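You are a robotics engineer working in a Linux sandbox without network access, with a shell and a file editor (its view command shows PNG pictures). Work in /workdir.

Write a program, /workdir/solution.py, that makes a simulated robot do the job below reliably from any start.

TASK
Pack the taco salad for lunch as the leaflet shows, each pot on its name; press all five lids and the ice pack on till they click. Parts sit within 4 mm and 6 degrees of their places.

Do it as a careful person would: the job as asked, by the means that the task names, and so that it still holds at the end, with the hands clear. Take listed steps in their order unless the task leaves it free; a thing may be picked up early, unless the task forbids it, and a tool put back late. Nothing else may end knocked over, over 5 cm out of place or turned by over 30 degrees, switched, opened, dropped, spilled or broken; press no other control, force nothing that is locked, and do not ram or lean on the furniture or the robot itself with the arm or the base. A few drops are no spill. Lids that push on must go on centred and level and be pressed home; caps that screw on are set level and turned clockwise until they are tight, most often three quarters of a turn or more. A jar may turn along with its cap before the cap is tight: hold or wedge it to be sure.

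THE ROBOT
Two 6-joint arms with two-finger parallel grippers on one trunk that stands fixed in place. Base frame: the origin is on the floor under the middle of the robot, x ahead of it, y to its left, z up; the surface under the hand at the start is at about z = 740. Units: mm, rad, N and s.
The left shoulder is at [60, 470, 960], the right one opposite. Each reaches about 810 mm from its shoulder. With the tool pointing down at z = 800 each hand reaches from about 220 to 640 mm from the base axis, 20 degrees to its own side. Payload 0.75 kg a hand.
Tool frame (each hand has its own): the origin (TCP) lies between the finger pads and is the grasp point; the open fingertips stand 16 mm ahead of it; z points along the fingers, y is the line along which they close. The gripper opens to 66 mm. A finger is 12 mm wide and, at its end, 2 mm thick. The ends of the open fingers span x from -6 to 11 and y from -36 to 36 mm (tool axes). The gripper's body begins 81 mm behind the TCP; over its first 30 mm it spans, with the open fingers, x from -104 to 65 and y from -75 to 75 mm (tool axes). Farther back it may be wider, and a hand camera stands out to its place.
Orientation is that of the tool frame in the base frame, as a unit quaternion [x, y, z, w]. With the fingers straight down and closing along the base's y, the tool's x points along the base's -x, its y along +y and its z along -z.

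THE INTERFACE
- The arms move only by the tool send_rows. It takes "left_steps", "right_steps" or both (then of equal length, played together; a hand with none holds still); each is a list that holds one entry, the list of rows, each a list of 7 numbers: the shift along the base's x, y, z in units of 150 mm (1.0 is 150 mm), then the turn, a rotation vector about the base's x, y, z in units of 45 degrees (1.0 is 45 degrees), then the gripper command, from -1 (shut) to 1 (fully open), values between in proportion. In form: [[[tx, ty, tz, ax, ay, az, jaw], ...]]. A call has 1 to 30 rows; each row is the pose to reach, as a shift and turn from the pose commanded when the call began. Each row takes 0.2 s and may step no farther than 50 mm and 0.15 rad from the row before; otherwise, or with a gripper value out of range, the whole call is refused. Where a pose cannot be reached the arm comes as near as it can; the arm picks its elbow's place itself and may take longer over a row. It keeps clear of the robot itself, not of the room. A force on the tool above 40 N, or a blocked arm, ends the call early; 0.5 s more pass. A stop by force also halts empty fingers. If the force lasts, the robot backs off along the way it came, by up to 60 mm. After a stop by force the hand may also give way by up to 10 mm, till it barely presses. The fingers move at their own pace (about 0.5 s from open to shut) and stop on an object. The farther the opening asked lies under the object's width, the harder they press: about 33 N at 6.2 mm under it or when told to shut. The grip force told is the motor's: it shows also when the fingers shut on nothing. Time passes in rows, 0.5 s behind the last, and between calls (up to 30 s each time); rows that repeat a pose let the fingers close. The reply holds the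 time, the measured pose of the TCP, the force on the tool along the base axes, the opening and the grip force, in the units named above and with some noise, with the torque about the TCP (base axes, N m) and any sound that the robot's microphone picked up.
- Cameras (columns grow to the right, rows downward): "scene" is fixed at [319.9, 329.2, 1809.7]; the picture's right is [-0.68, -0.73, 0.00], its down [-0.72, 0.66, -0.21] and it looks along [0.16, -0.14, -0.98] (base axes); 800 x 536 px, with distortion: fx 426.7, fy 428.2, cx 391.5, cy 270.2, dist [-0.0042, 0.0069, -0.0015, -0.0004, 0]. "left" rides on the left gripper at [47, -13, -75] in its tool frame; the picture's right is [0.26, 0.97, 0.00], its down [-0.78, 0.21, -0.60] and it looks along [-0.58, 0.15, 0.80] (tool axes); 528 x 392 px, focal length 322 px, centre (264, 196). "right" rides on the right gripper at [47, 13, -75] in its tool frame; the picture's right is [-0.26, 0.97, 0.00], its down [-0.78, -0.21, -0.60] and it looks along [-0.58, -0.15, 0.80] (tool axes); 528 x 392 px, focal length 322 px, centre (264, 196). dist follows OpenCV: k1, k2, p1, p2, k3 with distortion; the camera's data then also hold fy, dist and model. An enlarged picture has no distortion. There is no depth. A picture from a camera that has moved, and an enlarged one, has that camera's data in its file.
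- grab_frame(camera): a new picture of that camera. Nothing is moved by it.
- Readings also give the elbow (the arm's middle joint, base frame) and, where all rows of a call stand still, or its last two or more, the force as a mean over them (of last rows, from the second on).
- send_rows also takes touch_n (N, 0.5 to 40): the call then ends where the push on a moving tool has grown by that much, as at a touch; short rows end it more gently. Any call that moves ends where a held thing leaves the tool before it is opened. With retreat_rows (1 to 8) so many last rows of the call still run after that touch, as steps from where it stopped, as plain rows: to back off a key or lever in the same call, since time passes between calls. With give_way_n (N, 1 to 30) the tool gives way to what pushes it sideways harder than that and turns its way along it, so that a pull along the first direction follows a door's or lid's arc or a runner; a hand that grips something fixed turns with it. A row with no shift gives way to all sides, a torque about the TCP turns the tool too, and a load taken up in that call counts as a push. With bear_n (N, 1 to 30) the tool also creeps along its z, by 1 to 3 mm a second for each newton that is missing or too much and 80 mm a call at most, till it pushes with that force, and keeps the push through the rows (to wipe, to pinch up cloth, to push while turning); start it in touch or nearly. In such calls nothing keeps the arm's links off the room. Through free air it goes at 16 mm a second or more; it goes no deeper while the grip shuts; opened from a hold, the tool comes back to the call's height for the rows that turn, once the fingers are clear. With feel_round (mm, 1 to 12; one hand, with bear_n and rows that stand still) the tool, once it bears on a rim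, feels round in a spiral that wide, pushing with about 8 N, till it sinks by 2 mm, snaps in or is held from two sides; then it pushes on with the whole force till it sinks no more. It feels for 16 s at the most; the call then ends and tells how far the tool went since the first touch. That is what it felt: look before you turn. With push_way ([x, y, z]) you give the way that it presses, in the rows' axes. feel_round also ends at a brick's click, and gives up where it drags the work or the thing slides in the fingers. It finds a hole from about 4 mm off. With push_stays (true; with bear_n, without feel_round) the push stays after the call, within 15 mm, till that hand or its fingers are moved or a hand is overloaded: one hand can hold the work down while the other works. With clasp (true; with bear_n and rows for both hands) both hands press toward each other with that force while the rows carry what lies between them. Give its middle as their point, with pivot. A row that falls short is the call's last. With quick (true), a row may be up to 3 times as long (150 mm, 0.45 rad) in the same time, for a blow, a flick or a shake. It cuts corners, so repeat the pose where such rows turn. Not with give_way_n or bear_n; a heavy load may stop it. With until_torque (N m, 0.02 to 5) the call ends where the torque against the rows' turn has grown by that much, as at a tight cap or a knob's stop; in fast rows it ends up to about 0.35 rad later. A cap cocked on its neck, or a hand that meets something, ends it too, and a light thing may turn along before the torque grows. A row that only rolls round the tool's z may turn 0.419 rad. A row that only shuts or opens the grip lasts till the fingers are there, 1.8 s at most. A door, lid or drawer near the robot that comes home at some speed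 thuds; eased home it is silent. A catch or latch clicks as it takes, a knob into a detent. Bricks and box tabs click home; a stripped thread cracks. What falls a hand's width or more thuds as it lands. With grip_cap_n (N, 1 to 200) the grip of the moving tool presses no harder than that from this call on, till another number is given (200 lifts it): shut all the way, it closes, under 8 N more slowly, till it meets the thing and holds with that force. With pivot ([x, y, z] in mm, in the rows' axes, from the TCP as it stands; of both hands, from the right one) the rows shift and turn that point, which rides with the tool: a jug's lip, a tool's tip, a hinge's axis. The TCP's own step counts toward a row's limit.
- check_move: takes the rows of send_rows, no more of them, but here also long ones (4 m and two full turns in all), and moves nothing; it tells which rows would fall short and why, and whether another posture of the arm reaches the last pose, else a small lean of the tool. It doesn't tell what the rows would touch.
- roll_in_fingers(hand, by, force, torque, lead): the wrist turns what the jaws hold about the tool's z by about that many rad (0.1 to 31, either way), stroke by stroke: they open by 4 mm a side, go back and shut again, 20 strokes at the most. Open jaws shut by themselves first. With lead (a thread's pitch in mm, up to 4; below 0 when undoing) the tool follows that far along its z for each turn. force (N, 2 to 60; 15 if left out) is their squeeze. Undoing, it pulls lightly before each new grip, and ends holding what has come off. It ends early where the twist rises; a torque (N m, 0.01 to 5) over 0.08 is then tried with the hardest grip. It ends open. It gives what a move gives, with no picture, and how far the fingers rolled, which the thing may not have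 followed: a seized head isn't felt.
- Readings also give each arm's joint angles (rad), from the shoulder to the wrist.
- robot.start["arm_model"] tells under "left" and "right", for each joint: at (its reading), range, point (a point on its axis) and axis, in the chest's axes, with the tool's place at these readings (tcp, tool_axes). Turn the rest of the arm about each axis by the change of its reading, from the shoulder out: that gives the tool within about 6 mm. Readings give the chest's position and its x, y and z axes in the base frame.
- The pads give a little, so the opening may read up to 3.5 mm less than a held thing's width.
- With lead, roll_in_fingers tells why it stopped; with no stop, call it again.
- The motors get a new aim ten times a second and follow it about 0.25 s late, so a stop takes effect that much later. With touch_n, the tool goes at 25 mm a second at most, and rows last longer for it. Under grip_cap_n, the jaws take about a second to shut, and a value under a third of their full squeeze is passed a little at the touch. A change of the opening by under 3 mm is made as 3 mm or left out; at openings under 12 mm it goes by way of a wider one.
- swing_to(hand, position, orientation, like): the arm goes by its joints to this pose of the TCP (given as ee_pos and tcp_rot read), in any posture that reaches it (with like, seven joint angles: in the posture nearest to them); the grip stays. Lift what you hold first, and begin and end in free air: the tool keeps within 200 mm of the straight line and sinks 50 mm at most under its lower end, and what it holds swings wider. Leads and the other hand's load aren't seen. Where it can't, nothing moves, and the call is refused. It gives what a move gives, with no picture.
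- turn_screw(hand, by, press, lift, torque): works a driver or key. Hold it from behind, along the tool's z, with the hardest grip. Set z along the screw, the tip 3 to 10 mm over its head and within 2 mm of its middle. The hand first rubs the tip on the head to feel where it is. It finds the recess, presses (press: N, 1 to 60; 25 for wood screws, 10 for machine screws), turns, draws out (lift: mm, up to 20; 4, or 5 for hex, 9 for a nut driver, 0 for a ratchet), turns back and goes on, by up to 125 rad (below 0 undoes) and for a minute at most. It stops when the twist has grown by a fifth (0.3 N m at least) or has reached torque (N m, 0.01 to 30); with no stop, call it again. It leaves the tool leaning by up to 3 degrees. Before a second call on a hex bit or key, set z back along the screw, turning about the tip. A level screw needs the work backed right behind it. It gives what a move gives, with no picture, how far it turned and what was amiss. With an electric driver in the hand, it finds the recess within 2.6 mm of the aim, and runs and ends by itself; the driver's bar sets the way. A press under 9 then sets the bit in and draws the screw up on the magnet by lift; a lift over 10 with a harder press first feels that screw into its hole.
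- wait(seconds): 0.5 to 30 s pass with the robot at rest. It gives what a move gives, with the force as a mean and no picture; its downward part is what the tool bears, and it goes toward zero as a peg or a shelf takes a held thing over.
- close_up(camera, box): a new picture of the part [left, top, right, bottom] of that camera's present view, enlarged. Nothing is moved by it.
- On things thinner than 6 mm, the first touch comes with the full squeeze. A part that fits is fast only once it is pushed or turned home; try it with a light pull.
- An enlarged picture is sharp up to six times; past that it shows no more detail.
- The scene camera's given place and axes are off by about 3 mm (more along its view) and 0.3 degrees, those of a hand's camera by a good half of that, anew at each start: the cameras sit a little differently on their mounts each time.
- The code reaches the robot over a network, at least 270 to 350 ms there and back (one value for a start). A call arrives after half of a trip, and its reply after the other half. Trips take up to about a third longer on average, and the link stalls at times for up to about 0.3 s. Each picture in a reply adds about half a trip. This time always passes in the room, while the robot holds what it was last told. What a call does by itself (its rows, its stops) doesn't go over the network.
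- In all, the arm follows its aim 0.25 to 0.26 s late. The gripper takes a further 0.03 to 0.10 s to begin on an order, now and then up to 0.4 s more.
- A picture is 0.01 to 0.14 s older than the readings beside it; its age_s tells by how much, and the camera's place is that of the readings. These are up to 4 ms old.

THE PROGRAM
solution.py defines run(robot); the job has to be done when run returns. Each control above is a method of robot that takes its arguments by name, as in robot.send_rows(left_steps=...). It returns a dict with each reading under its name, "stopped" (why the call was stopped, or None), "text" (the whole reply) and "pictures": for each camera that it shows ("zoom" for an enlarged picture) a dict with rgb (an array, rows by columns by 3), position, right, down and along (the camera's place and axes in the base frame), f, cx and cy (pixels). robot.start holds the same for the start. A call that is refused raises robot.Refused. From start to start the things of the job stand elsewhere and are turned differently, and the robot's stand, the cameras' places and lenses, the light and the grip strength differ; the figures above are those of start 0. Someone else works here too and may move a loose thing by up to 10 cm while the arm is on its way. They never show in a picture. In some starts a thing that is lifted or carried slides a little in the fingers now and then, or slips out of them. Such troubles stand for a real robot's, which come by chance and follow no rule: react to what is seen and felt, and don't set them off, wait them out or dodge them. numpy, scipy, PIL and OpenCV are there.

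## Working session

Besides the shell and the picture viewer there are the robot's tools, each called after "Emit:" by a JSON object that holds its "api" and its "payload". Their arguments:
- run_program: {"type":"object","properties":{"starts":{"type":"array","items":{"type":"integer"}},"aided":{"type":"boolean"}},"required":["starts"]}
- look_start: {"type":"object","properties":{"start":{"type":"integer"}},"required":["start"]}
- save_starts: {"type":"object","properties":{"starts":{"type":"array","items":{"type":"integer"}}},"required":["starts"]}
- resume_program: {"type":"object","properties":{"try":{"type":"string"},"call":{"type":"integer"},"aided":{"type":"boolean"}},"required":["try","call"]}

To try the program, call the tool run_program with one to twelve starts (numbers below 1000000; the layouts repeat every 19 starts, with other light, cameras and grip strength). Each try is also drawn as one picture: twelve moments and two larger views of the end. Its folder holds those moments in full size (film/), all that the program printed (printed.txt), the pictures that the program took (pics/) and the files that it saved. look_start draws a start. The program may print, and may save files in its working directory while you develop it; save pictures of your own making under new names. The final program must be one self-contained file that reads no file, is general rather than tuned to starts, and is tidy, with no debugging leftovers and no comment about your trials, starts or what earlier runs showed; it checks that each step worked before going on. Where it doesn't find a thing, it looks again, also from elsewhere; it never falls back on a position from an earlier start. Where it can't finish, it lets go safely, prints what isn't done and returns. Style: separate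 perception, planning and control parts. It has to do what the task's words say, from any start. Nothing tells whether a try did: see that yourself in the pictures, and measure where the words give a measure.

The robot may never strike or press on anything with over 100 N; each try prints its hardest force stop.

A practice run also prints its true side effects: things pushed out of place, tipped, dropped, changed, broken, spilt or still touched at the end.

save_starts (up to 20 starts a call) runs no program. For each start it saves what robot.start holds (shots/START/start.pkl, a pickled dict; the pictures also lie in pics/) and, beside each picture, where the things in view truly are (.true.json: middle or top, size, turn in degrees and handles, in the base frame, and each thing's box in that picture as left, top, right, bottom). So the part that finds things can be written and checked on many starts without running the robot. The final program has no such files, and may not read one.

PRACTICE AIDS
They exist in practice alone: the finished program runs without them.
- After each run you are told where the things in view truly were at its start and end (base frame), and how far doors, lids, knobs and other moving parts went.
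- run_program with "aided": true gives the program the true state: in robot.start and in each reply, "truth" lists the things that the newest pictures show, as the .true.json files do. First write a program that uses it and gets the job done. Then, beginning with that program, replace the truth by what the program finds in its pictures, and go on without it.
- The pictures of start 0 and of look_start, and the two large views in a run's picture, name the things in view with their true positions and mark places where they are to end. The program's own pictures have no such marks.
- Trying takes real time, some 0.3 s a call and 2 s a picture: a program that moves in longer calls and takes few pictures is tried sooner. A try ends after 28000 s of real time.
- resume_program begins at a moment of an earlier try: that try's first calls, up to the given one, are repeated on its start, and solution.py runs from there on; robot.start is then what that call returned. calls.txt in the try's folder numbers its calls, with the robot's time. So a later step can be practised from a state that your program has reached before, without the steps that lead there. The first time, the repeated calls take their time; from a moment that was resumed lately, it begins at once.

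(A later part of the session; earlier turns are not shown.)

View /workdir/runs/001_start0/z0_zoom.png

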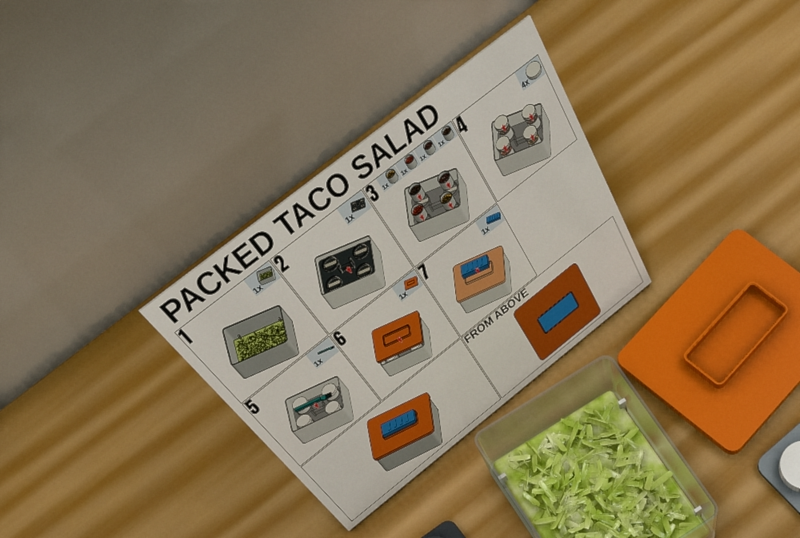

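View /workdir/runs/001_start0/z1_zoom.png

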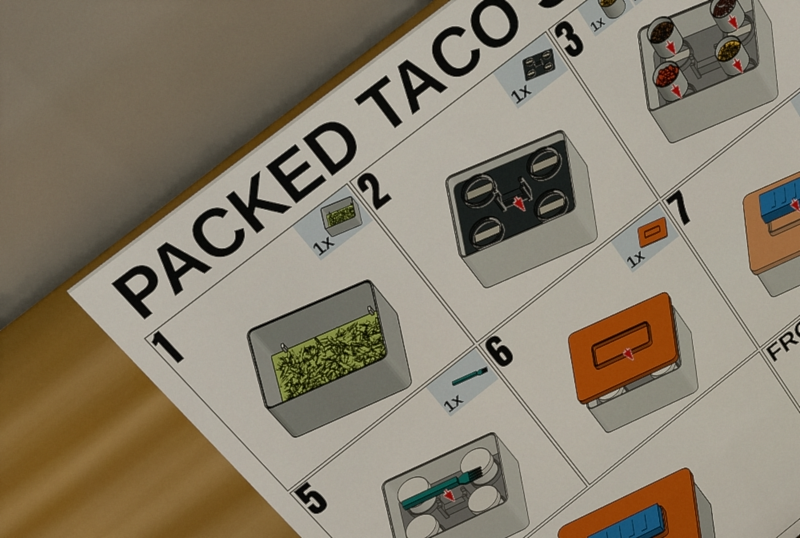

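View /workdir/runs/001_start0/z2_zoom.png

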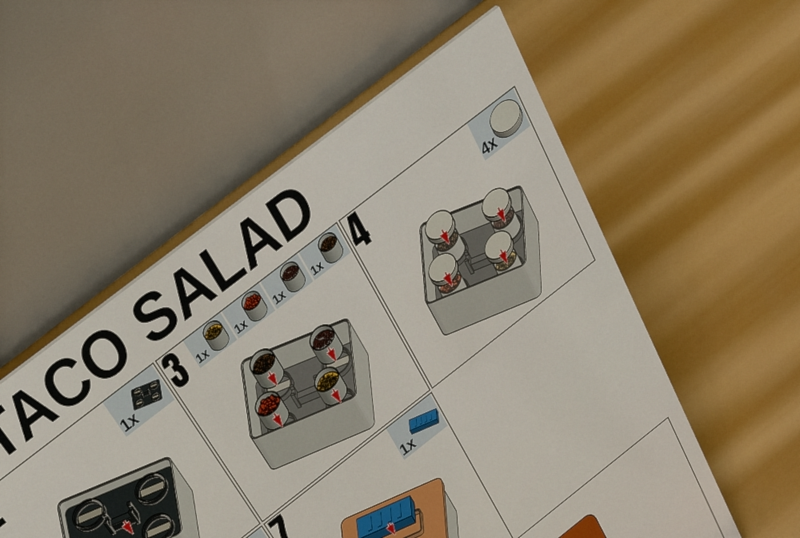

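View /workdir/runs/001_start0/z3_zoom.png

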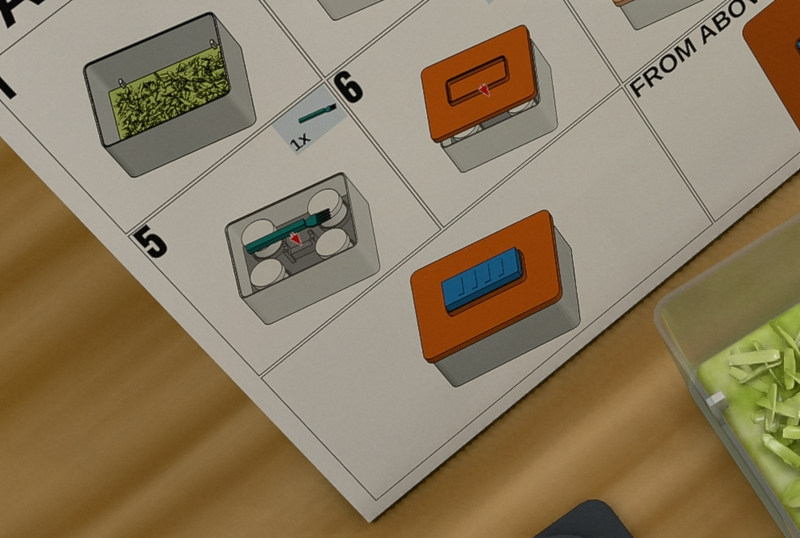

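View /workdir/runs/001_start0/z4_zoom.png

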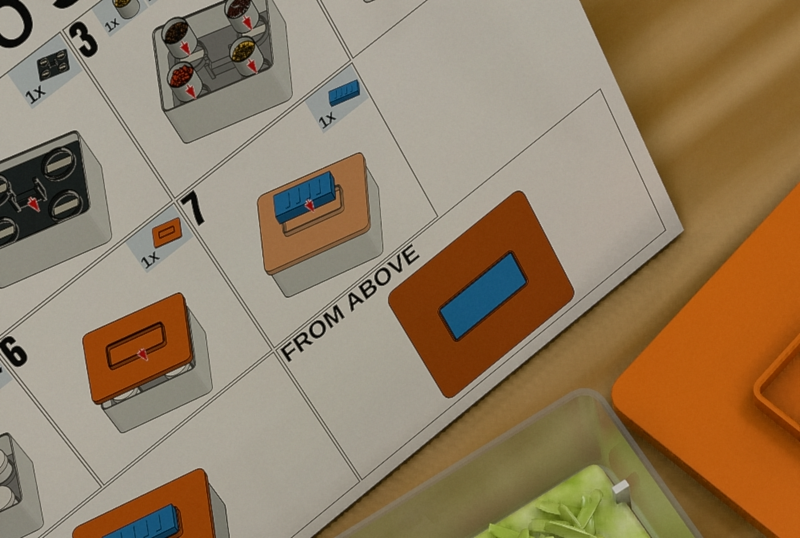

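View /workdir/runs/001_start0/z5_zoom.png

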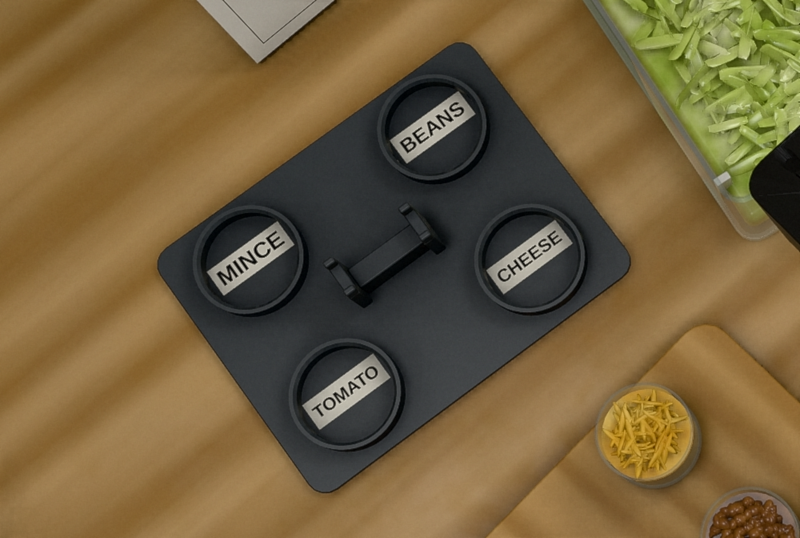

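View /workdir/runs/001_start0/z7_zoom.png

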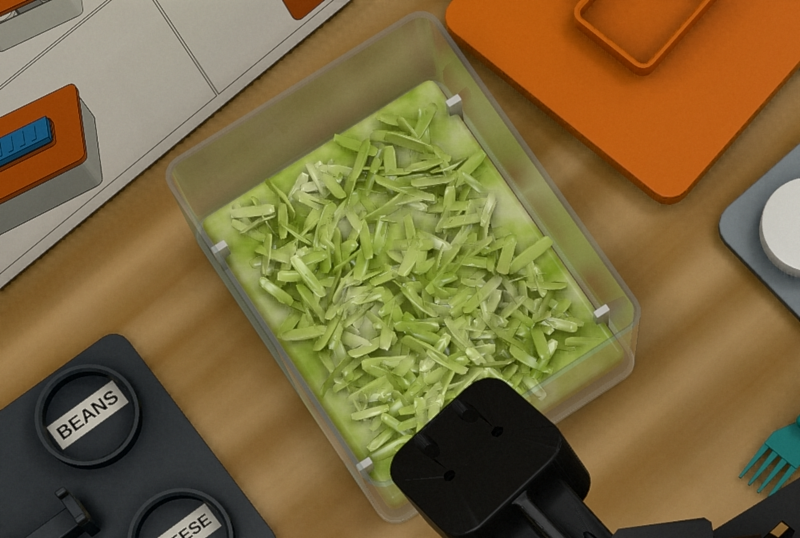

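View /workdir/runs/001_start0/z8_zoom.png

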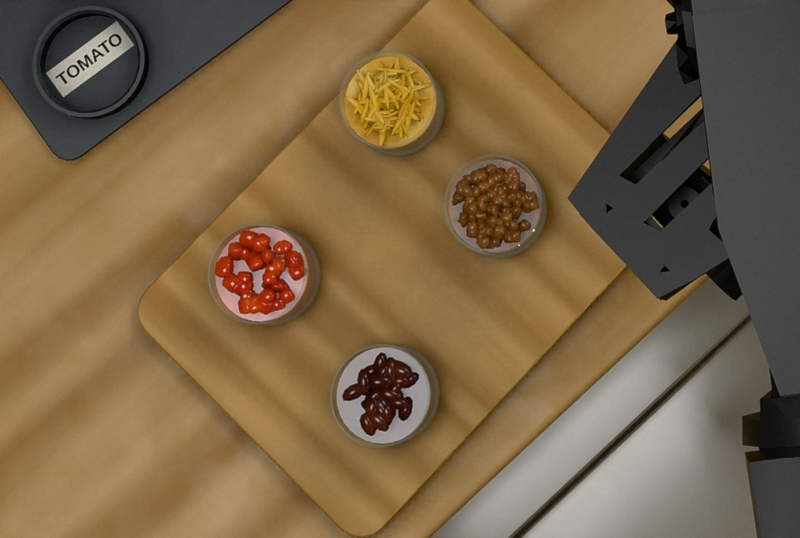

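View /workdir/runs/001_start0/z9_zoom.png

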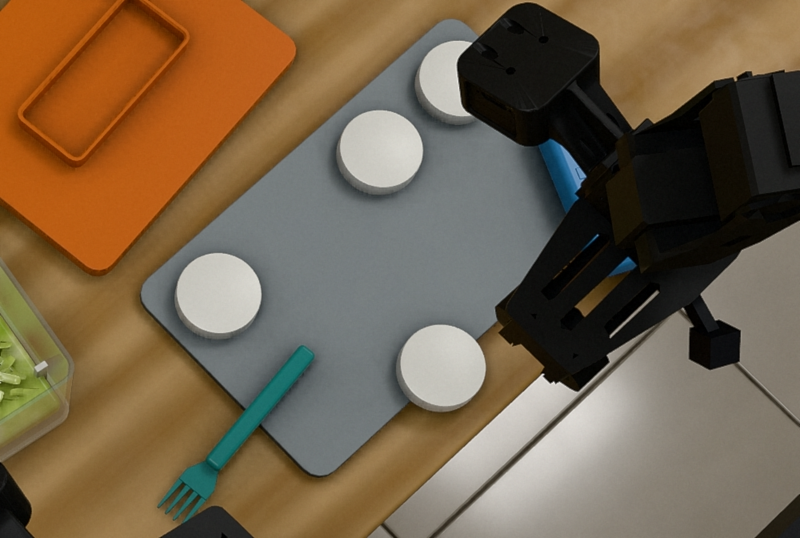

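```bash
cd /workdir; mkdir -p tmp; cat > tmp/mont.py <<'EOF'
import cv2, numpy as np, json
ims=[]
for s in range(19):
    im=cv2.imread(f'shots/{s}/pics/000_scene.png')
    cv2.putText(im,str(s),(10,40),0,1.5,(0,0,255),3)
    ims.append(cv2.resize(im,(600,402),interpolation=cv2.INTER_AREA))
ims.append(ims[0]*0)
for k in range(2):
    sub=ims[k*9+1:k*9+10]
    cv2.imwrite(f'tmp/m{k}.png',np.vstack([np.hstack(sub[i*3:i*3+3]) for i in range(3)]))
for s in range(19):
    T={}
    for c in ['scene','left','right']:
        for t in json.load(open(f'shots/{s}/pics/000_{c}.true.json'))['things']:
            T[(t['name'],tuple(t['centre']))]=t
    print(s, '; '.join(f"{t['name'].replace(' pot','').replace('pot ','').replace('prep ','')} {int(t['centre'][0])},{int(t['centre'][1])}"+(f"/{int(t['yaw'])}" if t['size'][0]>60 else '') for t in T.values()), 'z',min(t['foot_top_z'][0] for t in T.values()))
import collections
S=collections.defaultdict(set)
for s in range(19):
    for t in json.load(open(f'shots/{s}/pics/000_scene.true.json'))['things']:
        S[t['name']].add(tuple(t['size']))
print(S)
EOF
python3 tmp/mont.py
```

```text
0 salad tub 625,158/-9; holder 652,387/-95; mince 426,345; bean 396,440; tomato 476,446; cheese 496,349; travel fork 435,29/97; lid 508,-22; lid 380,-92; lid 508,-166; lid 508,-238; tub lid 663,-68/-83; ice pack 395,-249/-25; board 463,-130/-90; board 440,393/-86 z 740.0
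1 salad tub 641,150/12; holder 664,370/-98; mince 420,350; bean 402,428; tomato 498,420; cheese 499,313; travel fork 443,-59/90; lid 505,-21; lid 506,-93; lid 507,-165; lid 507,-237; tub lid 675,-105/-87; ice pack 405,-193/146; board 461,-130/-89; board 460,400/-90 z 740.0
2 salad tub 503,49/-98; holder 566,305/-90; mince 310,224; bean 307,347; tomato 430,301; cheese 408,227; travel fork 285,-90/106; lid 385,-126; lid 392,-198; lid 399,-269; lid 406,-341; tub lid 594,-303/-77; ice pack 319,-321/-85; board 360,300/-90; board 351,-238/-85; lunch leaflet 774,62/-94 z 740.0
3 salad tub 568,89/-172; holder 650,345/-90; mince 376,285; bean 394,380; tomato 507,401; cheese 526,325; travel fork 412,-119/-87; lid 474,-67; lid 499,-144; lid 503,-216; lid 507,-288; tub lid 706,-169/7; ice pack 420,-265/-87; board 456,-183/-87 z 739.0
4 salad tub 478,60/-88; holder 561,335/70; mince 307,193; bean 291,339; tomato 369,328; cheese 391,225; travel fork 304,-152/120; lid 394,-93; lid 399,-175; lid 411,-263; lid 407,-335; tub lid 565,-195/-90; ice pack 324,-302/-93; board 368,-225/-93; board 360,300/-90 z 740.0
5 salad tub 544,46/-93; holder 624,306/-90; mince 362,212; bean 359,314; tomato 436,331; cheese 441,203; travel fork 373,-164/-90; lid 458,-122; lid 458,-194; lid 458,-266; lid 481,-344; tub lid 615,-195/-90; ice pack 350,-299/11; board 413,-230/-90; board 424,298/-83 z 740.0
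6 salad tub 532,50/101; holder 588,296/-88; mince 319,271; bean 345,358; tomato 376,198; cheese 453,226; travel fork 346,-124/-71; lid 452,-121; lid 454,-193; lid 465,-261; lid 459,-337; tub lid 608,-207/-90; ice pack 336,-316/-65; board 410,-230/-88; board 410,300/-90 z 739.0
7 salad tub 494,-9/-90; holder 577,316/-18; mince 334,168; bean 304,279; tomato 384,277; cheese 407,198; travel fork 319,-222/-91; lid 400,-155; lid 403,-254; lid 403,-364; lid 511,-394; tub lid 556,-244/-90; ice pack 306,-387/-59; board 342,228/-92; board 358,-289/-91; lunch leaflet 775,-48/-88 z 740.0
8 salad tub 574,69/173; holder 606,300/-90; mince 370,250; bean 381,313; tomato 458,312; cheese 478,200; travel fork 368,-116/94; lid 446,-110; lid 449,-182; lid 452,-254; lid 455,-326; tub lid 618,-164/-92; ice pack 369,-301/-88; board 410,300/-90; board 405,-220/-88 z 740.0
9 salad tub 538,193/172; holder 570,410/-99; mince 302,424; bean 320,500; tomato 408,498; cheese 390,367; travel fork 281,8/65; lid 401,42; lid 401,-30; lid 401,-102; lid 401,-174; tub lid 560,-153/-80; ice pack 316,-146/-90; board 356,-66/-90; board 360,450/-90 z 740.0
10 salad tub 543,34/-4; holder 558,294/-96; mince 313,241; bean 322,340; tomato 394,326; cheese 410,249; travel fork 299,-121/97; lid 415,-117; lid 415,-189; lid 415,-261; lid 415,-333; tub lid 565,-180/-94; ice pack 330,-305/-90; board 370,-225/-90; board 357,287/-95 z 740.0
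11 salad tub 554,5/-25; holder 600,245/-90; mince 346,307; bean 381,141; tomato 483,267; cheese 462,179; travel fork 354,-212/-88; lid 437,-167; lid 440,-239; lid 442,-310; lid 445,-382; tub lid 695,-337/16; ice pack 359,-357/-88; board 410,250/-90; board 396,-276/-88 z 740.0
12 salad tub 577,45/-14; holder 614,266/-85; mince 341,268; bean 370,350; tomato 484,352; cheese 454,213; travel fork 342,-92/80; lid 458,-122; lid 458,-194; lid 458,-266; lid 481,-344; tub lid 632,-301/82; ice pack 372,-348/-73; board 413,-230/-90; board 410,300/-90 z 740.0
13 salad tub 589,46/-174; holder 593,300/-89; mince 360,208; bean 341,330; tomato 455,333; cheese 472,258; travel fork 360,-148/124; lid 458,-122; lid 458,-194; lid 458,-266; lid 458,-338; tub lid 616,-249/-86; ice pack 347,-299/56; board 413,285/-92; board 413,-230/-90 z 740.0
14 salad tub 529,55/24; holder 600,295/-90; mince 344,228; bean 350,331; tomato 453,355; cheese 429,270; travel fork 373,-164/-90; lid 458,-122; lid 458,-194; lid 458,-266; lid 458,-338; tub lid 643,-307/-58; ice pack 326,-309/-105; board 413,-230/-90; board 415,303/-87 z 739.0
15 salad tub 501,-68/-89; holder 575,173/-93; mince 325,116; bean 335,221; tomato 430,255; cheese 411,113; travel fork 322,-222/107; lid 408,-222; lid 408,-294; lid 408,-366; lid 461,-444; tub lid 565,-295/-90; ice pack 311,-377/-116; board 360,200/-90; board 363,-330/-90; lunch leaflet 775,-56/-92 z 739.0
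16 salad tub 470,52/-89; holder 554,283/-88; mince 273,201; bean 281,337; tomato 354,331; cheese 421,216; travel fork 312,-163/-87; lid 395,-116; lid 399,-188; lid 403,-260; lid 416,-335; tub lid 562,-204/-93; ice pack 321,-309/-87; board 356,-227/-87; board 360,300/-90 z 738.0
17 salad tub 571,59/156; holder 623,298/-96; mince 349,216; bean 329,329; tomato 432,353; cheese 429,253; travel fork 348,-151/-114; lid 458,-122; lid 458,-194; lid 458,-266; lid 458,-338; tub lid 635,-283/-172; ice pack 339,-294/70; board 413,-230/-90; board 390,304/-92 z 740.0
18 salad tub 604,149/-89; holder 678,405/-90; mince 409,344; bean 451,416; tomato 530,440; cheese 543,338; travel fork 438,28/93; lid 509,-23; lid 510,-95; lid 511,-167; lid 512,-239; tub lid 658,-107/-89; ice pack 404,-155/-32; board 465,-132/-89; board 481,400/-102 z 740.0
defaultdict(<class 'set'>, {'salad tub': {(200.0, 160.0, 90.0)}, 'pot holder': {(191.0, 151.0, 38.0)}, 'mince pot': {(46.0, 46.0, 42.0)}, 'bean pot': {(46.0, 46.0, 42.0)}, 'tomato pot': {(46.0, 46.0, 42.0)}, 'cheese pot': {(46.0, 46.0, 42.0)}, 'travel fork': {(136.0, 22.0, 11.0)}, 'pot lid': {(54.0, 54.0, 12.0)}, 'tub lid': {(208.0, 168.0, 23.0)}, 'ice pack': {(110.0, 46.0, 23.0)}, 'prep board': {(290.0, 170.0, 7.0), (220.0, 160.0, 7.0)}, 'lunch leaflet': {(420.0, 193.0, 265.0)}})
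```

View /workdir/tmp/m0.png

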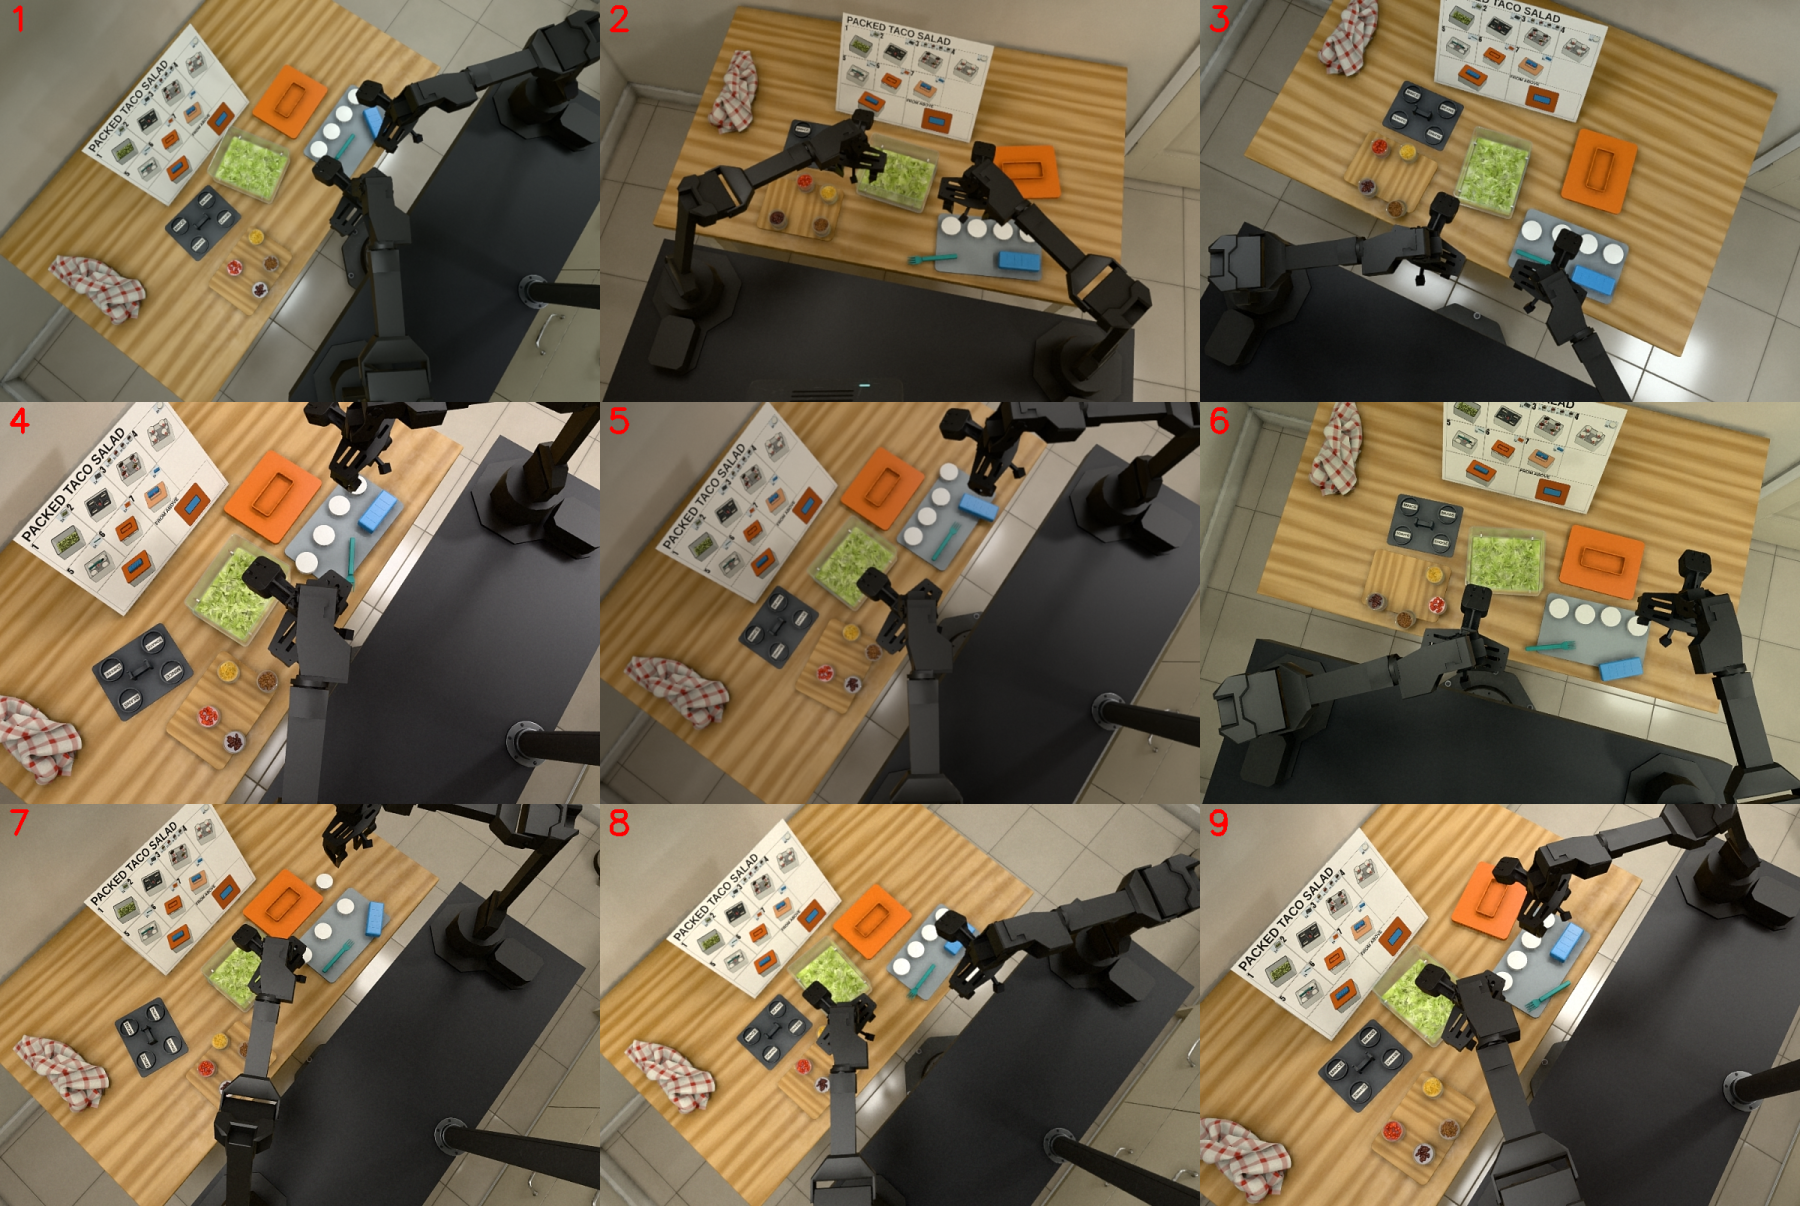

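View /workdir/tmp/m1.png

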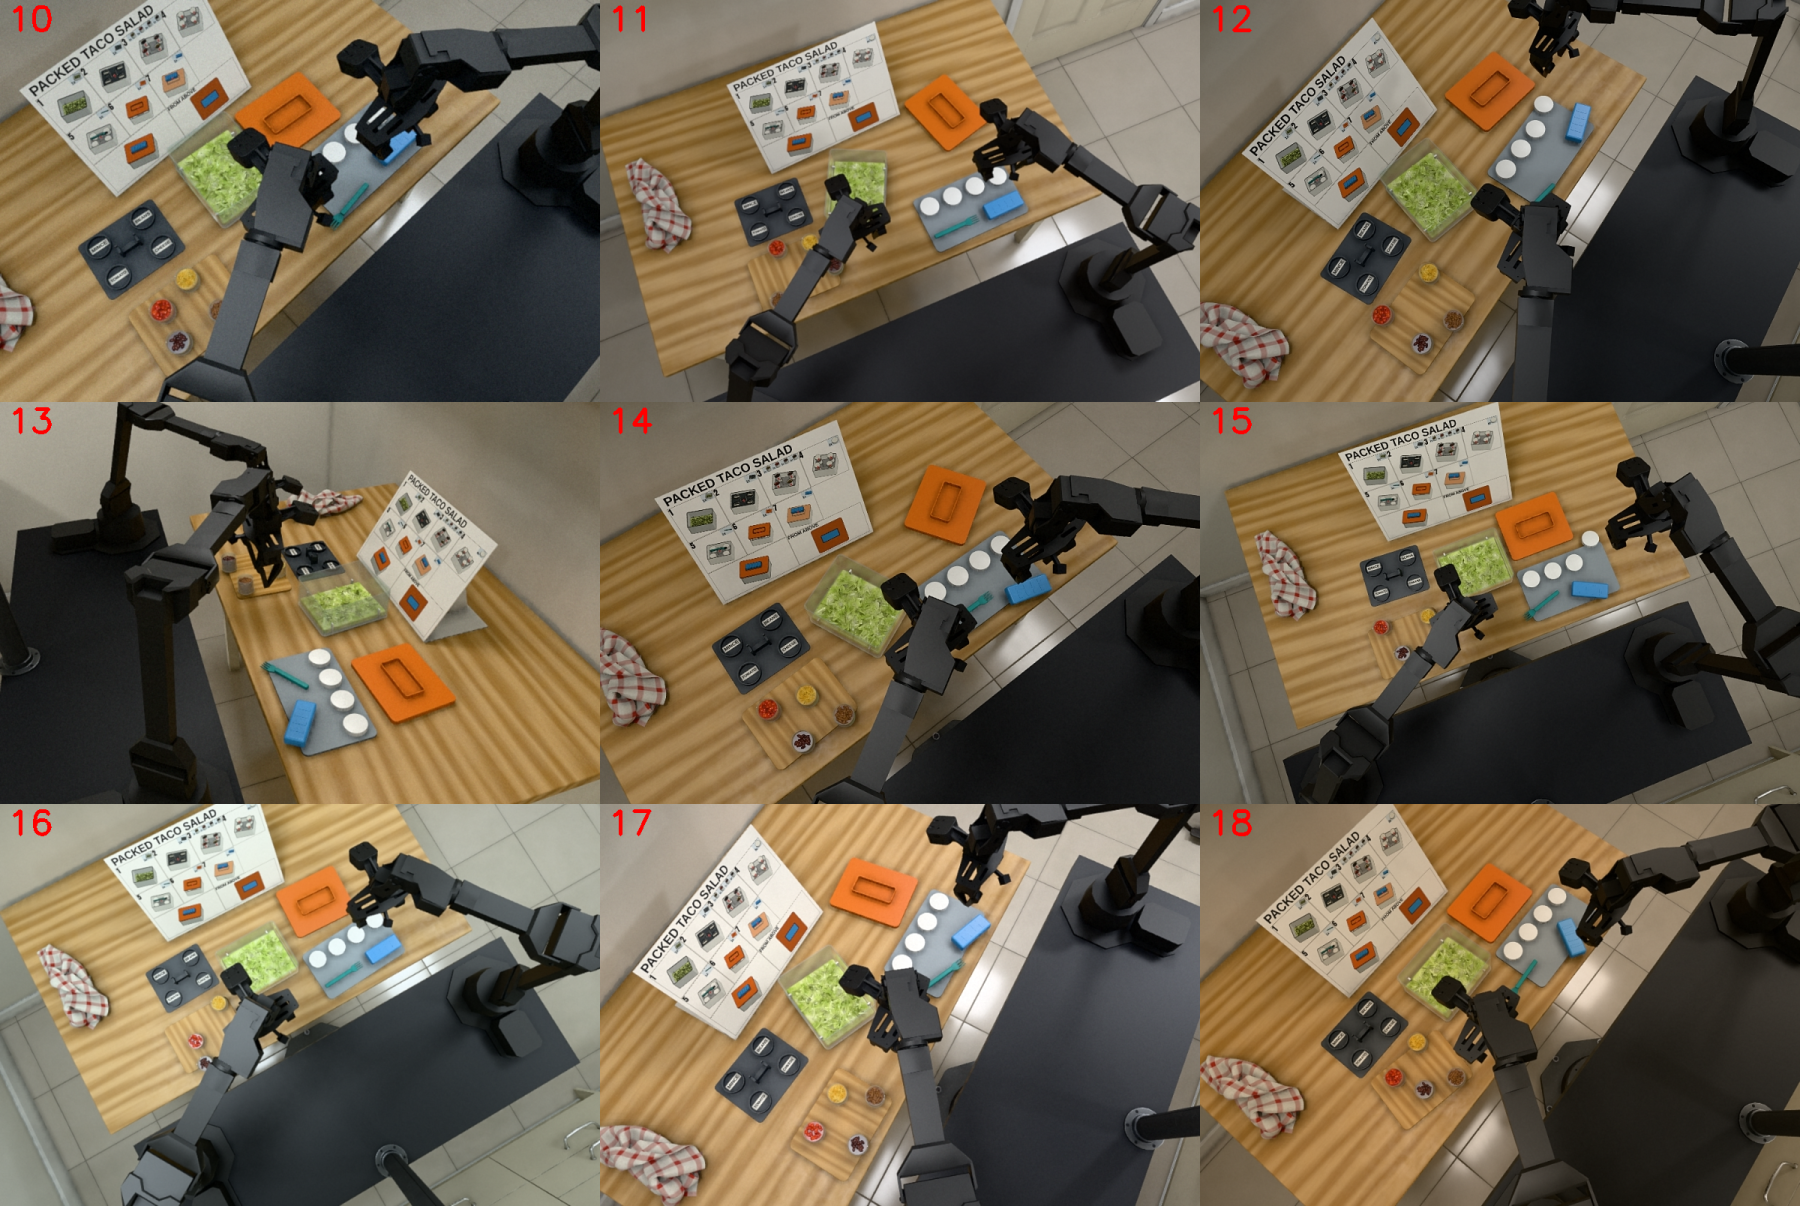

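View /workdir/runs/001_start0/film.png

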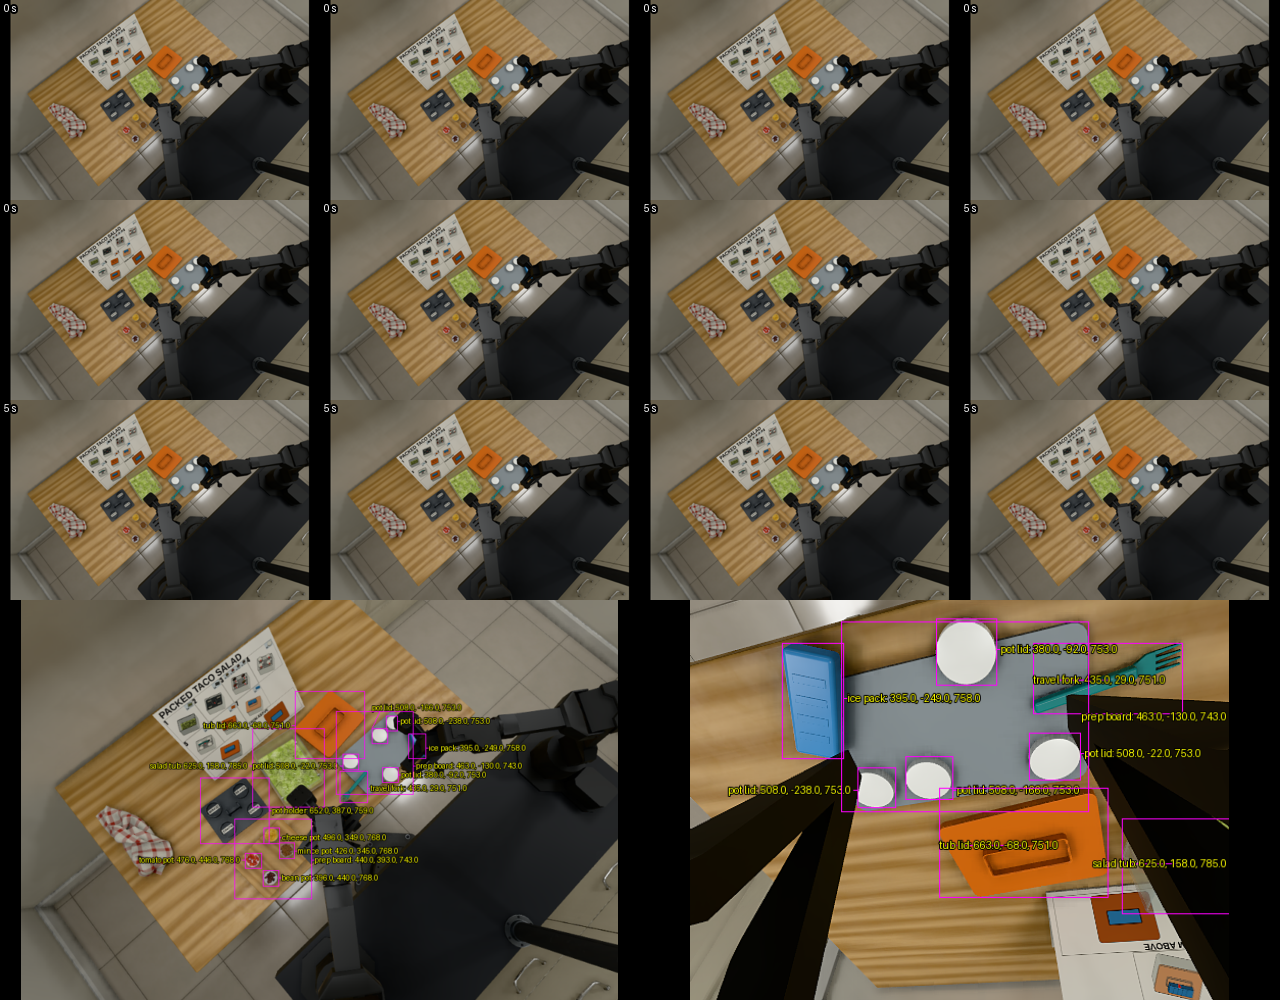

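```bash
cd /workdir; cat runs/001_start0/calls.txt; python3 -c "
import pickle,numpy as np
for s in range(19):
    d=pickle.load(open(f'shots/{s}/start.pkl','rb'))
    p=d['pictures']['scene']; l=d['pictures']['left']
    print(s,p['position'],p['along'],p['f'],p['rgb'].shape,l['rgb'].shape,l['f'],d['left_ee_pos'],d['right_ee_pos'],d['chest position'], d['arm_model']['left']['point'][1])
print(p.keys(), l.keys())
"; pip list 2>/dev/null; which gcc g++ cc
```

```text
1 0.2 s close_up
2 0.7 s close_up
3 1.2 s close_up
4 1.8 s close_up
5 2.3 s close_up
6 2.8 s close_up
7 3.3 s close_up
8 3.8 s close_up
9 4.3 s close_up
10 4.8 s close_up
0 [ 319.9  329.2 1809.7] [ 0.1566 -0.1447 -0.977 ] 426.7 (536, 800, 3) (392, 528, 3) 322.4 [343.7, 237.1, 1069.3] [341.9, -81.5, 998.1] [0.1, 0.1, 960.2] [60.0, 470.0, 0.0]
1 [ 351.3  331.9 1813.8] [ 0.1084 -0.1533 -0.9822] 472.5 (536, 800, 3) (392, 528, 3) 322.4 [320.9, 147.2, 1040.4] [344.1, -73.3, 997.4] [0.0, -0.1, 960.0] [60.0, 470.0, 0.0]
2 [-165.9  -70.3 2173.2] [ 0.3825  0.0756 -0.9209] 725.8 (536, 800, 3) (392, 528, 3) 322.4 [394.2, 134.6, 963.4] [318.2, -152.8, 1041.8] [-0.1, -0.1, 959.9] [60.0, 470.0, 0.0]
3 [ 206.1  -78.9 2190.9] [ 0.1984  0.0899 -0.976 ] 725.8 (536, 800, 3) (392, 528, 3) 322.4 [272.7, 96.3, 1077.1] [321.3, -145.6, 1034.8] [-0.0, 0.2, 960.0] [60.0, 470.0, 0.0]
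4 [ 202.5  242.3 1826. ] [ 0.144  -0.2096 -0.9671] 623.2 (536, 800, 3) (392, 528, 3) 322.4 [268.4, 106.6, 1078.2] [363.1, -205.9, 1032.4] [0.1, 0.2, 959.9] [60.0, 470.0, 0.0]
5 [ 305.4  199.5 1804.6] [ 0.0874 -0.1273 -0.988 ] 504.1 (536, 800, 3) (392, 528, 3) 322.4 [327.8, 130.3, 1026.9] [357.4, -215.4, 1067.9] [0.1, -0.3, 960.0] [60.0, 470.0, 0.0]
6 [ 295.5   16.7 1847.5] [ 0.109   0.0284 -0.9936] 537.7 (536, 800, 3) (392, 528, 3) 322.4 [280.2, 69.5, 1047.1] [442.5, -292.6, 1018.5] [0.1, -0.1, 959.9] [60.0, 470.0, 0.0]
7 [ 142.2  187.8 1805.3] [ 0.1617 -0.1903 -0.9683] 494.6 (536, 800, 3) (392, 528, 3) 322.4 [351.5, 3.5, 962.3] [413.9, -316.0, 1057.7] [-0.1, 0.1, 959.9] [60.0, 470.0, 0.0]
8 [ 261.7  138.4 1793. ] [ 0.1153 -0.1325 -0.9845] 457.0 (536, 800, 3) (392, 528, 3) 322.4 [392.8, 139.8, 964.6] [263.8, -117.1, 1084.1] [-0.1, -0.0, 960.1] [60.0, 470.0, 0.0]
9 [ 173.4  428.7 1847.6] [ 0.1756 -0.2689 -0.947 ] 600.1 (536, 800, 3) (392, 528, 3) 322.4 [344.5, 236.4, 1002.5] [350.3, -35.3, 988.6] [-0.1, 0.1, 960.0] [60.0, 470.0, 0.0]
10 [  97.2  243.2 1765.4] [ 0.2702 -0.2535 -0.9288] 645.0 (536, 800, 3) (392, 528, 3) 322.4 [280.7, 68.6, 1052.3] [259.9, -126.1, 1094.7] [0.0, 0.0, 960.1] [60.0, 470.0, 0.0]
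11 [   9.3  118.6 2199.9] [ 0.3096 -0.1289 -0.9421] 725.8 (536, 800, 3) (392, 528, 3) 322.4 [346.8, 63.3, 1018.2] [357.4, -279.9, 1088.6] [0.0, 0.1, 960.1] [60.0, 470.0, 0.0]
12 [ 216.2  295.6 1845.4] [ 0.1907 -0.2793 -0.9411] 604.8 (536, 800, 3) (392, 528, 3) 322.4 [268.7, 107.0, 1066.9] [470.3, -313.5, 988.4] [0.0, -0.1, 959.9] [60.0, 470.0, 0.0]
13 [   89.6 -1006.5  1679.7] [ 0.256   0.7392 -0.623 ] 725.8 (536, 800, 3) (392, 528, 3) 322.4 [387.5, 153.5, 965.3] [322.8, -143.3, 1051.5] [0.1, 0.1, 960.0] [60.0, 470.0, 0.0]
14 [ 142.2  242.  1858.6] [ 0.2947 -0.2215 -0.9296] 646.2 (536, 800, 3) (392, 528, 3) 322.4 [282.6, 59.0, 1050.8] [304.4, -180.4, 1077.2] [0.1, 0.2, 960.0] [60.0, 470.0, 0.0]
15 [ 260.4  -33.8 1811.3] [ 0.1164 -0.0442 -0.9922] 460.3 (536, 800, 3) (392, 528, 3) 322.4 [351.6, 7.1, 961.7] [373.0, -394.2, 1087.7] [0.0, -0.0, 959.9] [60.0, 470.0, 0.0]
16 [ 213.5   74.5 1838.8] [ 0.0792 -0.0442 -0.9959] 469.5 (536, 800, 3) (392, 528, 3) 322.4 [271.2, 98.8, 1068.2] [383.8, -234.5, 1034.7] [-0.1, -0.0, 960.2] [60.0, 470.0, 0.0]
17 [ 240.8  331.1 1853.3] [ 0.1594 -0.2886 -0.9441] 604.8 (536, 800, 3) (392, 528, 3) 322.4 [339.4, 96.5, 1022.0] [353.9, -221.3, 1060.4] [0.2, 0.1, 959.9] [60.0, 470.0, 0.0]
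18 [ 270.8  369.4 1772.6] [ 0.1693 -0.215  -0.9618] 523.0 (536, 800, 3) (392, 528, 3) 322.4 [378.9, 245.1, 991.2] [343.2, -80.3, 1011.5] [-0.0, -0.1, 960.1] [60.0, 470.0, 0.0]
dict_keys(['position', 'right', 'down', 'along', 'f', 'cx', 'cy', 'fy', 'dist', 'model', 'age_s', 'rgb']) dict_keys(['position', 'right', 'down', 'along', 'f', 'cx', 'cy', 'age_s', 'rgb'])which: no gcc in (/usr/local/sbin:/usr/local/bin:/usr/sbin:/usr/bin:/sbin:/bin)
which: no g++ in (/usr/local/sbin:/usr/local/bin:/usr/sbin:/usr/bin:/sbin:/bin)
which: no cc in (/usr/local/sbin:/usr/local/bin:/usr/sbin:/usr/bin:/sbin:/bin)
```

```bash
cd /workdir; cat > explib.py <<'EOF'
import numpy as np, cv2, pickle, time
from scipy.spatial.transform import Rotation as Rot
DOWN=np.diag([-1.,1,-1])
def Rz(a): return Rot.from_rotvec([0,0,a]).as_matrix()
def Ry(a): return Rot.from_rotvec([0,a,0]).as_matrix()
def Rx(a): return Rot.from_rotvec([a,0,0]).as_matrix()
SH={'left':np.array([60,470.,960]),'right':np.array([60,-470.,960])}
def tool(h,p,yaw=0,lean=0):
    "yaw about z (deg); lean outward from the shoulder (deg)"
    d=np.array(p)-SH[h]; az=np.arctan2(d[1],d[0])
    ax=np.array([np.sin(az),-np.cos(az),0])
    return Rot.from_rotvec(ax*np.radians(lean)).as_matrix()@Rz(np.radians(yaw))@DOWN
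class X:
    def __init__(s,robot):
        s.r=robot; s.last=robot.start; s.log=[]
        s.cmd={h:s.read(h) for h in SH}; s.jaw={h:1. for h in SH}
    def read(s,h): return np.array(s.last[h+'_ee_pos']),Rot.from_quat(s.last[h+'_tcp_rot']).as_matrix()
    def rec(s,r,tag):
        if 'time' in r: s.last=r
        s.log.append(dict(tag=tag,r=r,cmd=dict(s.cmd),state={k:v for k,v in s.last.items() if k not in('pictures',)}))
        return r
    def send(s,h,poses,jaw=None,tag='',**kw):
        if jaw is not None: s.jaw[h]=jaw
        p0,R0=s.cmd[h]
        rows=[list(map(float,[*((p-p0)/150),*(Rot.from_matrix(R@R0.T).as_rotvec()/(np.pi/4)),s.jaw[h]])) for p,R in poses]
        r=s.r.send_rows(**{h+'_steps':[rows]},**kw)
        s.cmd[h]=poses[-1]
        return s.rec(r,tag)
    def move(s,h,p,R=None,jaw=None,hold=2,step=35,tag='',**kw):
        p0,R0=s.cmd[h]; p=np.array(p,float); R=R0 if R is None else R
        rv=Rot.from_matrix(R@R0.T).as_rotvec()
        n=int(max(1,np.ceil(np.linalg.norm(p-p0)/step),np.ceil(np.linalg.norm(rv)/0.13)))
        poses=[(p0+(p-p0)*k/n,Rot.from_rotvec(rv*k/n).as_matrix()@R0) for k in range(1,n+1)]+[(p,R)]*hold
        for i in range(0,len(poses),30): r=s.send(h,poses[i:i+30],jaw,tag,**kw)
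        s.show(h,tag); return r
    def show(s,h,tag=''):
        a,B=s.read(h); p,R=s.cmd[h]; L=s.last
        print(tag,h,'t',L['time'],'cmd',p.round(1),'err',(a-p).round(1),np.degrees(Rot.from_matrix(B@R.T).as_rotvec()).round(2),'F',L[h+'_force'],'w',L[h+'_gripper_width'],'q',L[h+'_joint angles'],L['stopped'] or '')
    def pic(s,c,tag=''): return s.rec(s.r.grab_frame(camera=c),tag)
    def zoom(s,c,box,tag=''): return s.rec(s.r.close_up(camera=c,box=box),tag)
    def dump(s,name='log.pkl'): pickle.dump(dict(start=s.r.start,log=s.log),open(name,'wb'))
EOF
cat > solution.py <<'EOF'
import sys,os
print(os.getcwd(), os.listdir('.'), os.path.exists('/workdir/explib.py'))
sys.path.insert(0,'/workdir')
from explib import *
def run(robot):
    x=X(robot)
    t=time.time()
    r=x.move('left',[560,350,900],tool('left',[560,350,900],0,0),tag='a')
    print(r['text'], r['pictures'].keys(), time.time()-t)
    t=time.time()
    r=x.pic('left'); print(r['text'],time.time()-t)
    r=x.zoom('left',[0,0,528,392]); print(r['text'],time.time()-t)
    r=x.zoom('left',[132,98,396,294]); print(r['text'],time.time()-t)
    r=robot.wait(seconds=1); print(r['text'])
    r=robot.check_move(left_steps=[[[0.3,0,0,0,0,0,1],[0.6,0,0,0,0,0,1],[0.9,0,0,0,0,0,1]]]); print(r)
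    x.dump()
EOF
```

```text
(no output)
```

Emit:
{"api": "run_program", "payload": {"starts": [0]}}

```text
start 0: the program ran to its end; ended at 7 s after 6 calls; force stops 0; side effects: none; picture: runs/003_start0/film.png
truly, at the start (base frame, mm): salad tub middle [625.0, 158.0, 785.0], turned -9.0 degrees; pot holder middle [652.0, 387.0, 759.0], turned -95.0 degrees; mince pot middle [426.0, 345.0, 768.0], turned -172.0 degrees; bean pot middle [396.0, 440.0, 768.0], turned -86.0 degrees; tomato pot middle [476.0, 446.0, 768.0], turned -86.0 degrees; cheese pot middle [496.0, 349.0, 768.0], turned 138.0 degrees; travel fork middle [435.0, 29.0, 751.0], turned 97.0 degrees; pot lid middle [508.0, -22.0, 753.0], turned -90.0 degrees; pot lid middle [380.0, -92.0, 753.0], turned 144.0 degrees; pot lid middle [508.0, -166.0, 753.0], turned -90.0 degrees; pot lid middle [508.0, -238.0, 753.0], turned -90.0 degrees; tub lid middle [663.0, -68.0, 751.0], turned -83.0 degrees; ice pack middle [395.0, -249.0, 758.0], turned -25.0 degrees; prep board middle [463.0, -130.0, 743.0], turned -90.0 degrees; prep board middle [440.0, 393.0, 743.0], turned -86.0 degrees
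truly, at the end (base frame, mm): salad tub middle [625.0, 158.0, 785.0], turned -9.0 degrees; pot holder middle [652.0, 387.0, 759.0], turned -95.0 degrees; mince pot middle [426.0, 345.0, 768.0], turned -172.0 degrees; bean pot middle [396.0, 440.0, 768.0], turned -86.0 degrees; tomato pot middle [476.0, 446.0, 768.0], turned -86.0 degrees; cheese pot middle [496.0, 349.0, 768.0], turned 138.0 degrees; travel fork middle [435.0, 29.0, 751.0], turned 97.0 degrees; pot lid middle [508.0, -22.0, 753.0], turned -90.0 degrees; pot lid middle [380.0, -92.0, 753.0], turned 144.0 degrees; pot lid middle [508.0, -166.0, 753.0], turned -90.0 degrees; pot lid middle [508.0, -238.0, 753.0], turned -90.0 degrees; tub lid middle [663.0, -68.0, 751.0], turned -83.0 degrees; ice pack middle [395.0, -249.0, 758.0], turned -25.0 degrees; prep board middle [440.0, 393.0, 743.0], turned -86.0 degrees; prep board middle [463.0, -130.0, 743.0], turned -90.0 degrees; lunch leaflet middle [872.0, 162.0, 873.0], turned -90.0 degrees
', 'solution.py', 'printed.txt', 'pics'] True
a left t 2.9 cmd [560. 350. 900.] err [-3.9  1.9 -1.7] [0.   0.46 0.34] F [-5.7, 0.9, 0.1] w 66.1 q [0.232, 0.613, 0.0, 1.206, 0.002, 1.333, 0.237] 
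time: 2.9
left_ee_pos: [556.1, 351.9, 898.3]
left_tcp_rot: [-0.003, 1.0, 0.0, -0.004]
left_force: [-5.7, 0.9, 0.1]
left_mean force: [-4.91, 0.98, -0.42]
left_wrist_torque: [0.11, 0.08, -0.05]
left_gripper_width: 66.1
left_grip_force: 0.0
left_joint angles: [0.232, 0.613, 0.0, 1.206, 0.002, 1.333, 0.237]
left_elbow: [275.3, 419.0, 1171.0]
right_ee_pos: [342.5, -81.2, 997.6]
right_tcp_rot: [-0.003, 1.0, -0.003, -0.005]
right_force: [1.9, 2.6, 1.1]
right_mean force: [1.8, 2.75, 0.83]
right_wrist_torque: [-0.06, 0.08, -0.01]
right_gripper_width: 66.1
right_grip_force: 0.0
right_joint angles: [0.941, 0.447, 0.0, 1.15, 0.003, 1.557, 0.935]
right_elbow: [167.8, -322.0, 1204.9]
left joints allow a turn about the tool's z of: [3.142, -2.793]
chest position: [0.1, 0.1, 960.2]
chest axes: [[1.0, 0.0, 0.0], [0.0, 1.0, 0.0], [0.0, 0.0, 1.0]] dict_keys([]) 1.3709144592285156
taken 0.47641611099243164
1.00 times; it has an f, cx and cy of its own 0.9084076881408691
2.00 times; it has an f, cx and cy of its own 1.3386609554290771
time: 6.2
left_ee_pos: [556.6, 351.7, 898.4]
left_tcp_rot: [-0.003, 1.0, 0.0, -0.004]
left_force: [-4.1, 1.1, 0.6]
left_mean force: [-4.67, 0.97, 0.14]
left_wrist_torque: [0.05, 0.06, -0.01]
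left_gripper_width: 66.1
left_grip_force: 0.0
left_joint angles: [0.232, 0.613, 0.0, 1.204, 0.002, 1.333, 0.237]
left_elbow: [275.3, 419.0, 1171.0]
right_ee_pos: [342.4, -81.4, 997.4]
right_tcp_rot: [-0.003, 1.0, -0.004, -0.005]
right_force: [1.5, 1.9, -0.5]
right_mean force: [1.62, 2.13, 0.69]
right_wrist_torque: [-0.05, 0.05, -0.03]
right_gripper_width: 66.1
right_grip_force: 0.0
right_joint angles: [0.941, 0.447, 0.0, 1.152, 0.003, 1.557, 0.935]
right_elbow: [167.8, -322.0, 1204.9]
chest position: [0.1, 0.1, 960.2]
chest axes: [[1.0, 0.0, 0.0], [0.0, 1.0, 0.0], [0.0, 0.0, 1.0]]
{'stopped': None, 'text': 'left hand would fall short: row 2, 3 (row 2: the arm is stretched; short by 12.0 mm and 0.0 rad; no clear posture reaches the last pose from here; it does with the tool turned by [0.0, -0.524, 0.0] rad about the base axes)', 'left hand would fall short': 'row 2, 3 (row 2: the arm is stretched; short by 12.0 mm and 0.0 rad; no clear posture reaches the last pose from here; it does with the tool turned by [0.0, -0.524, 0.0] rad about the base axes)', 'pictures': {}}
```

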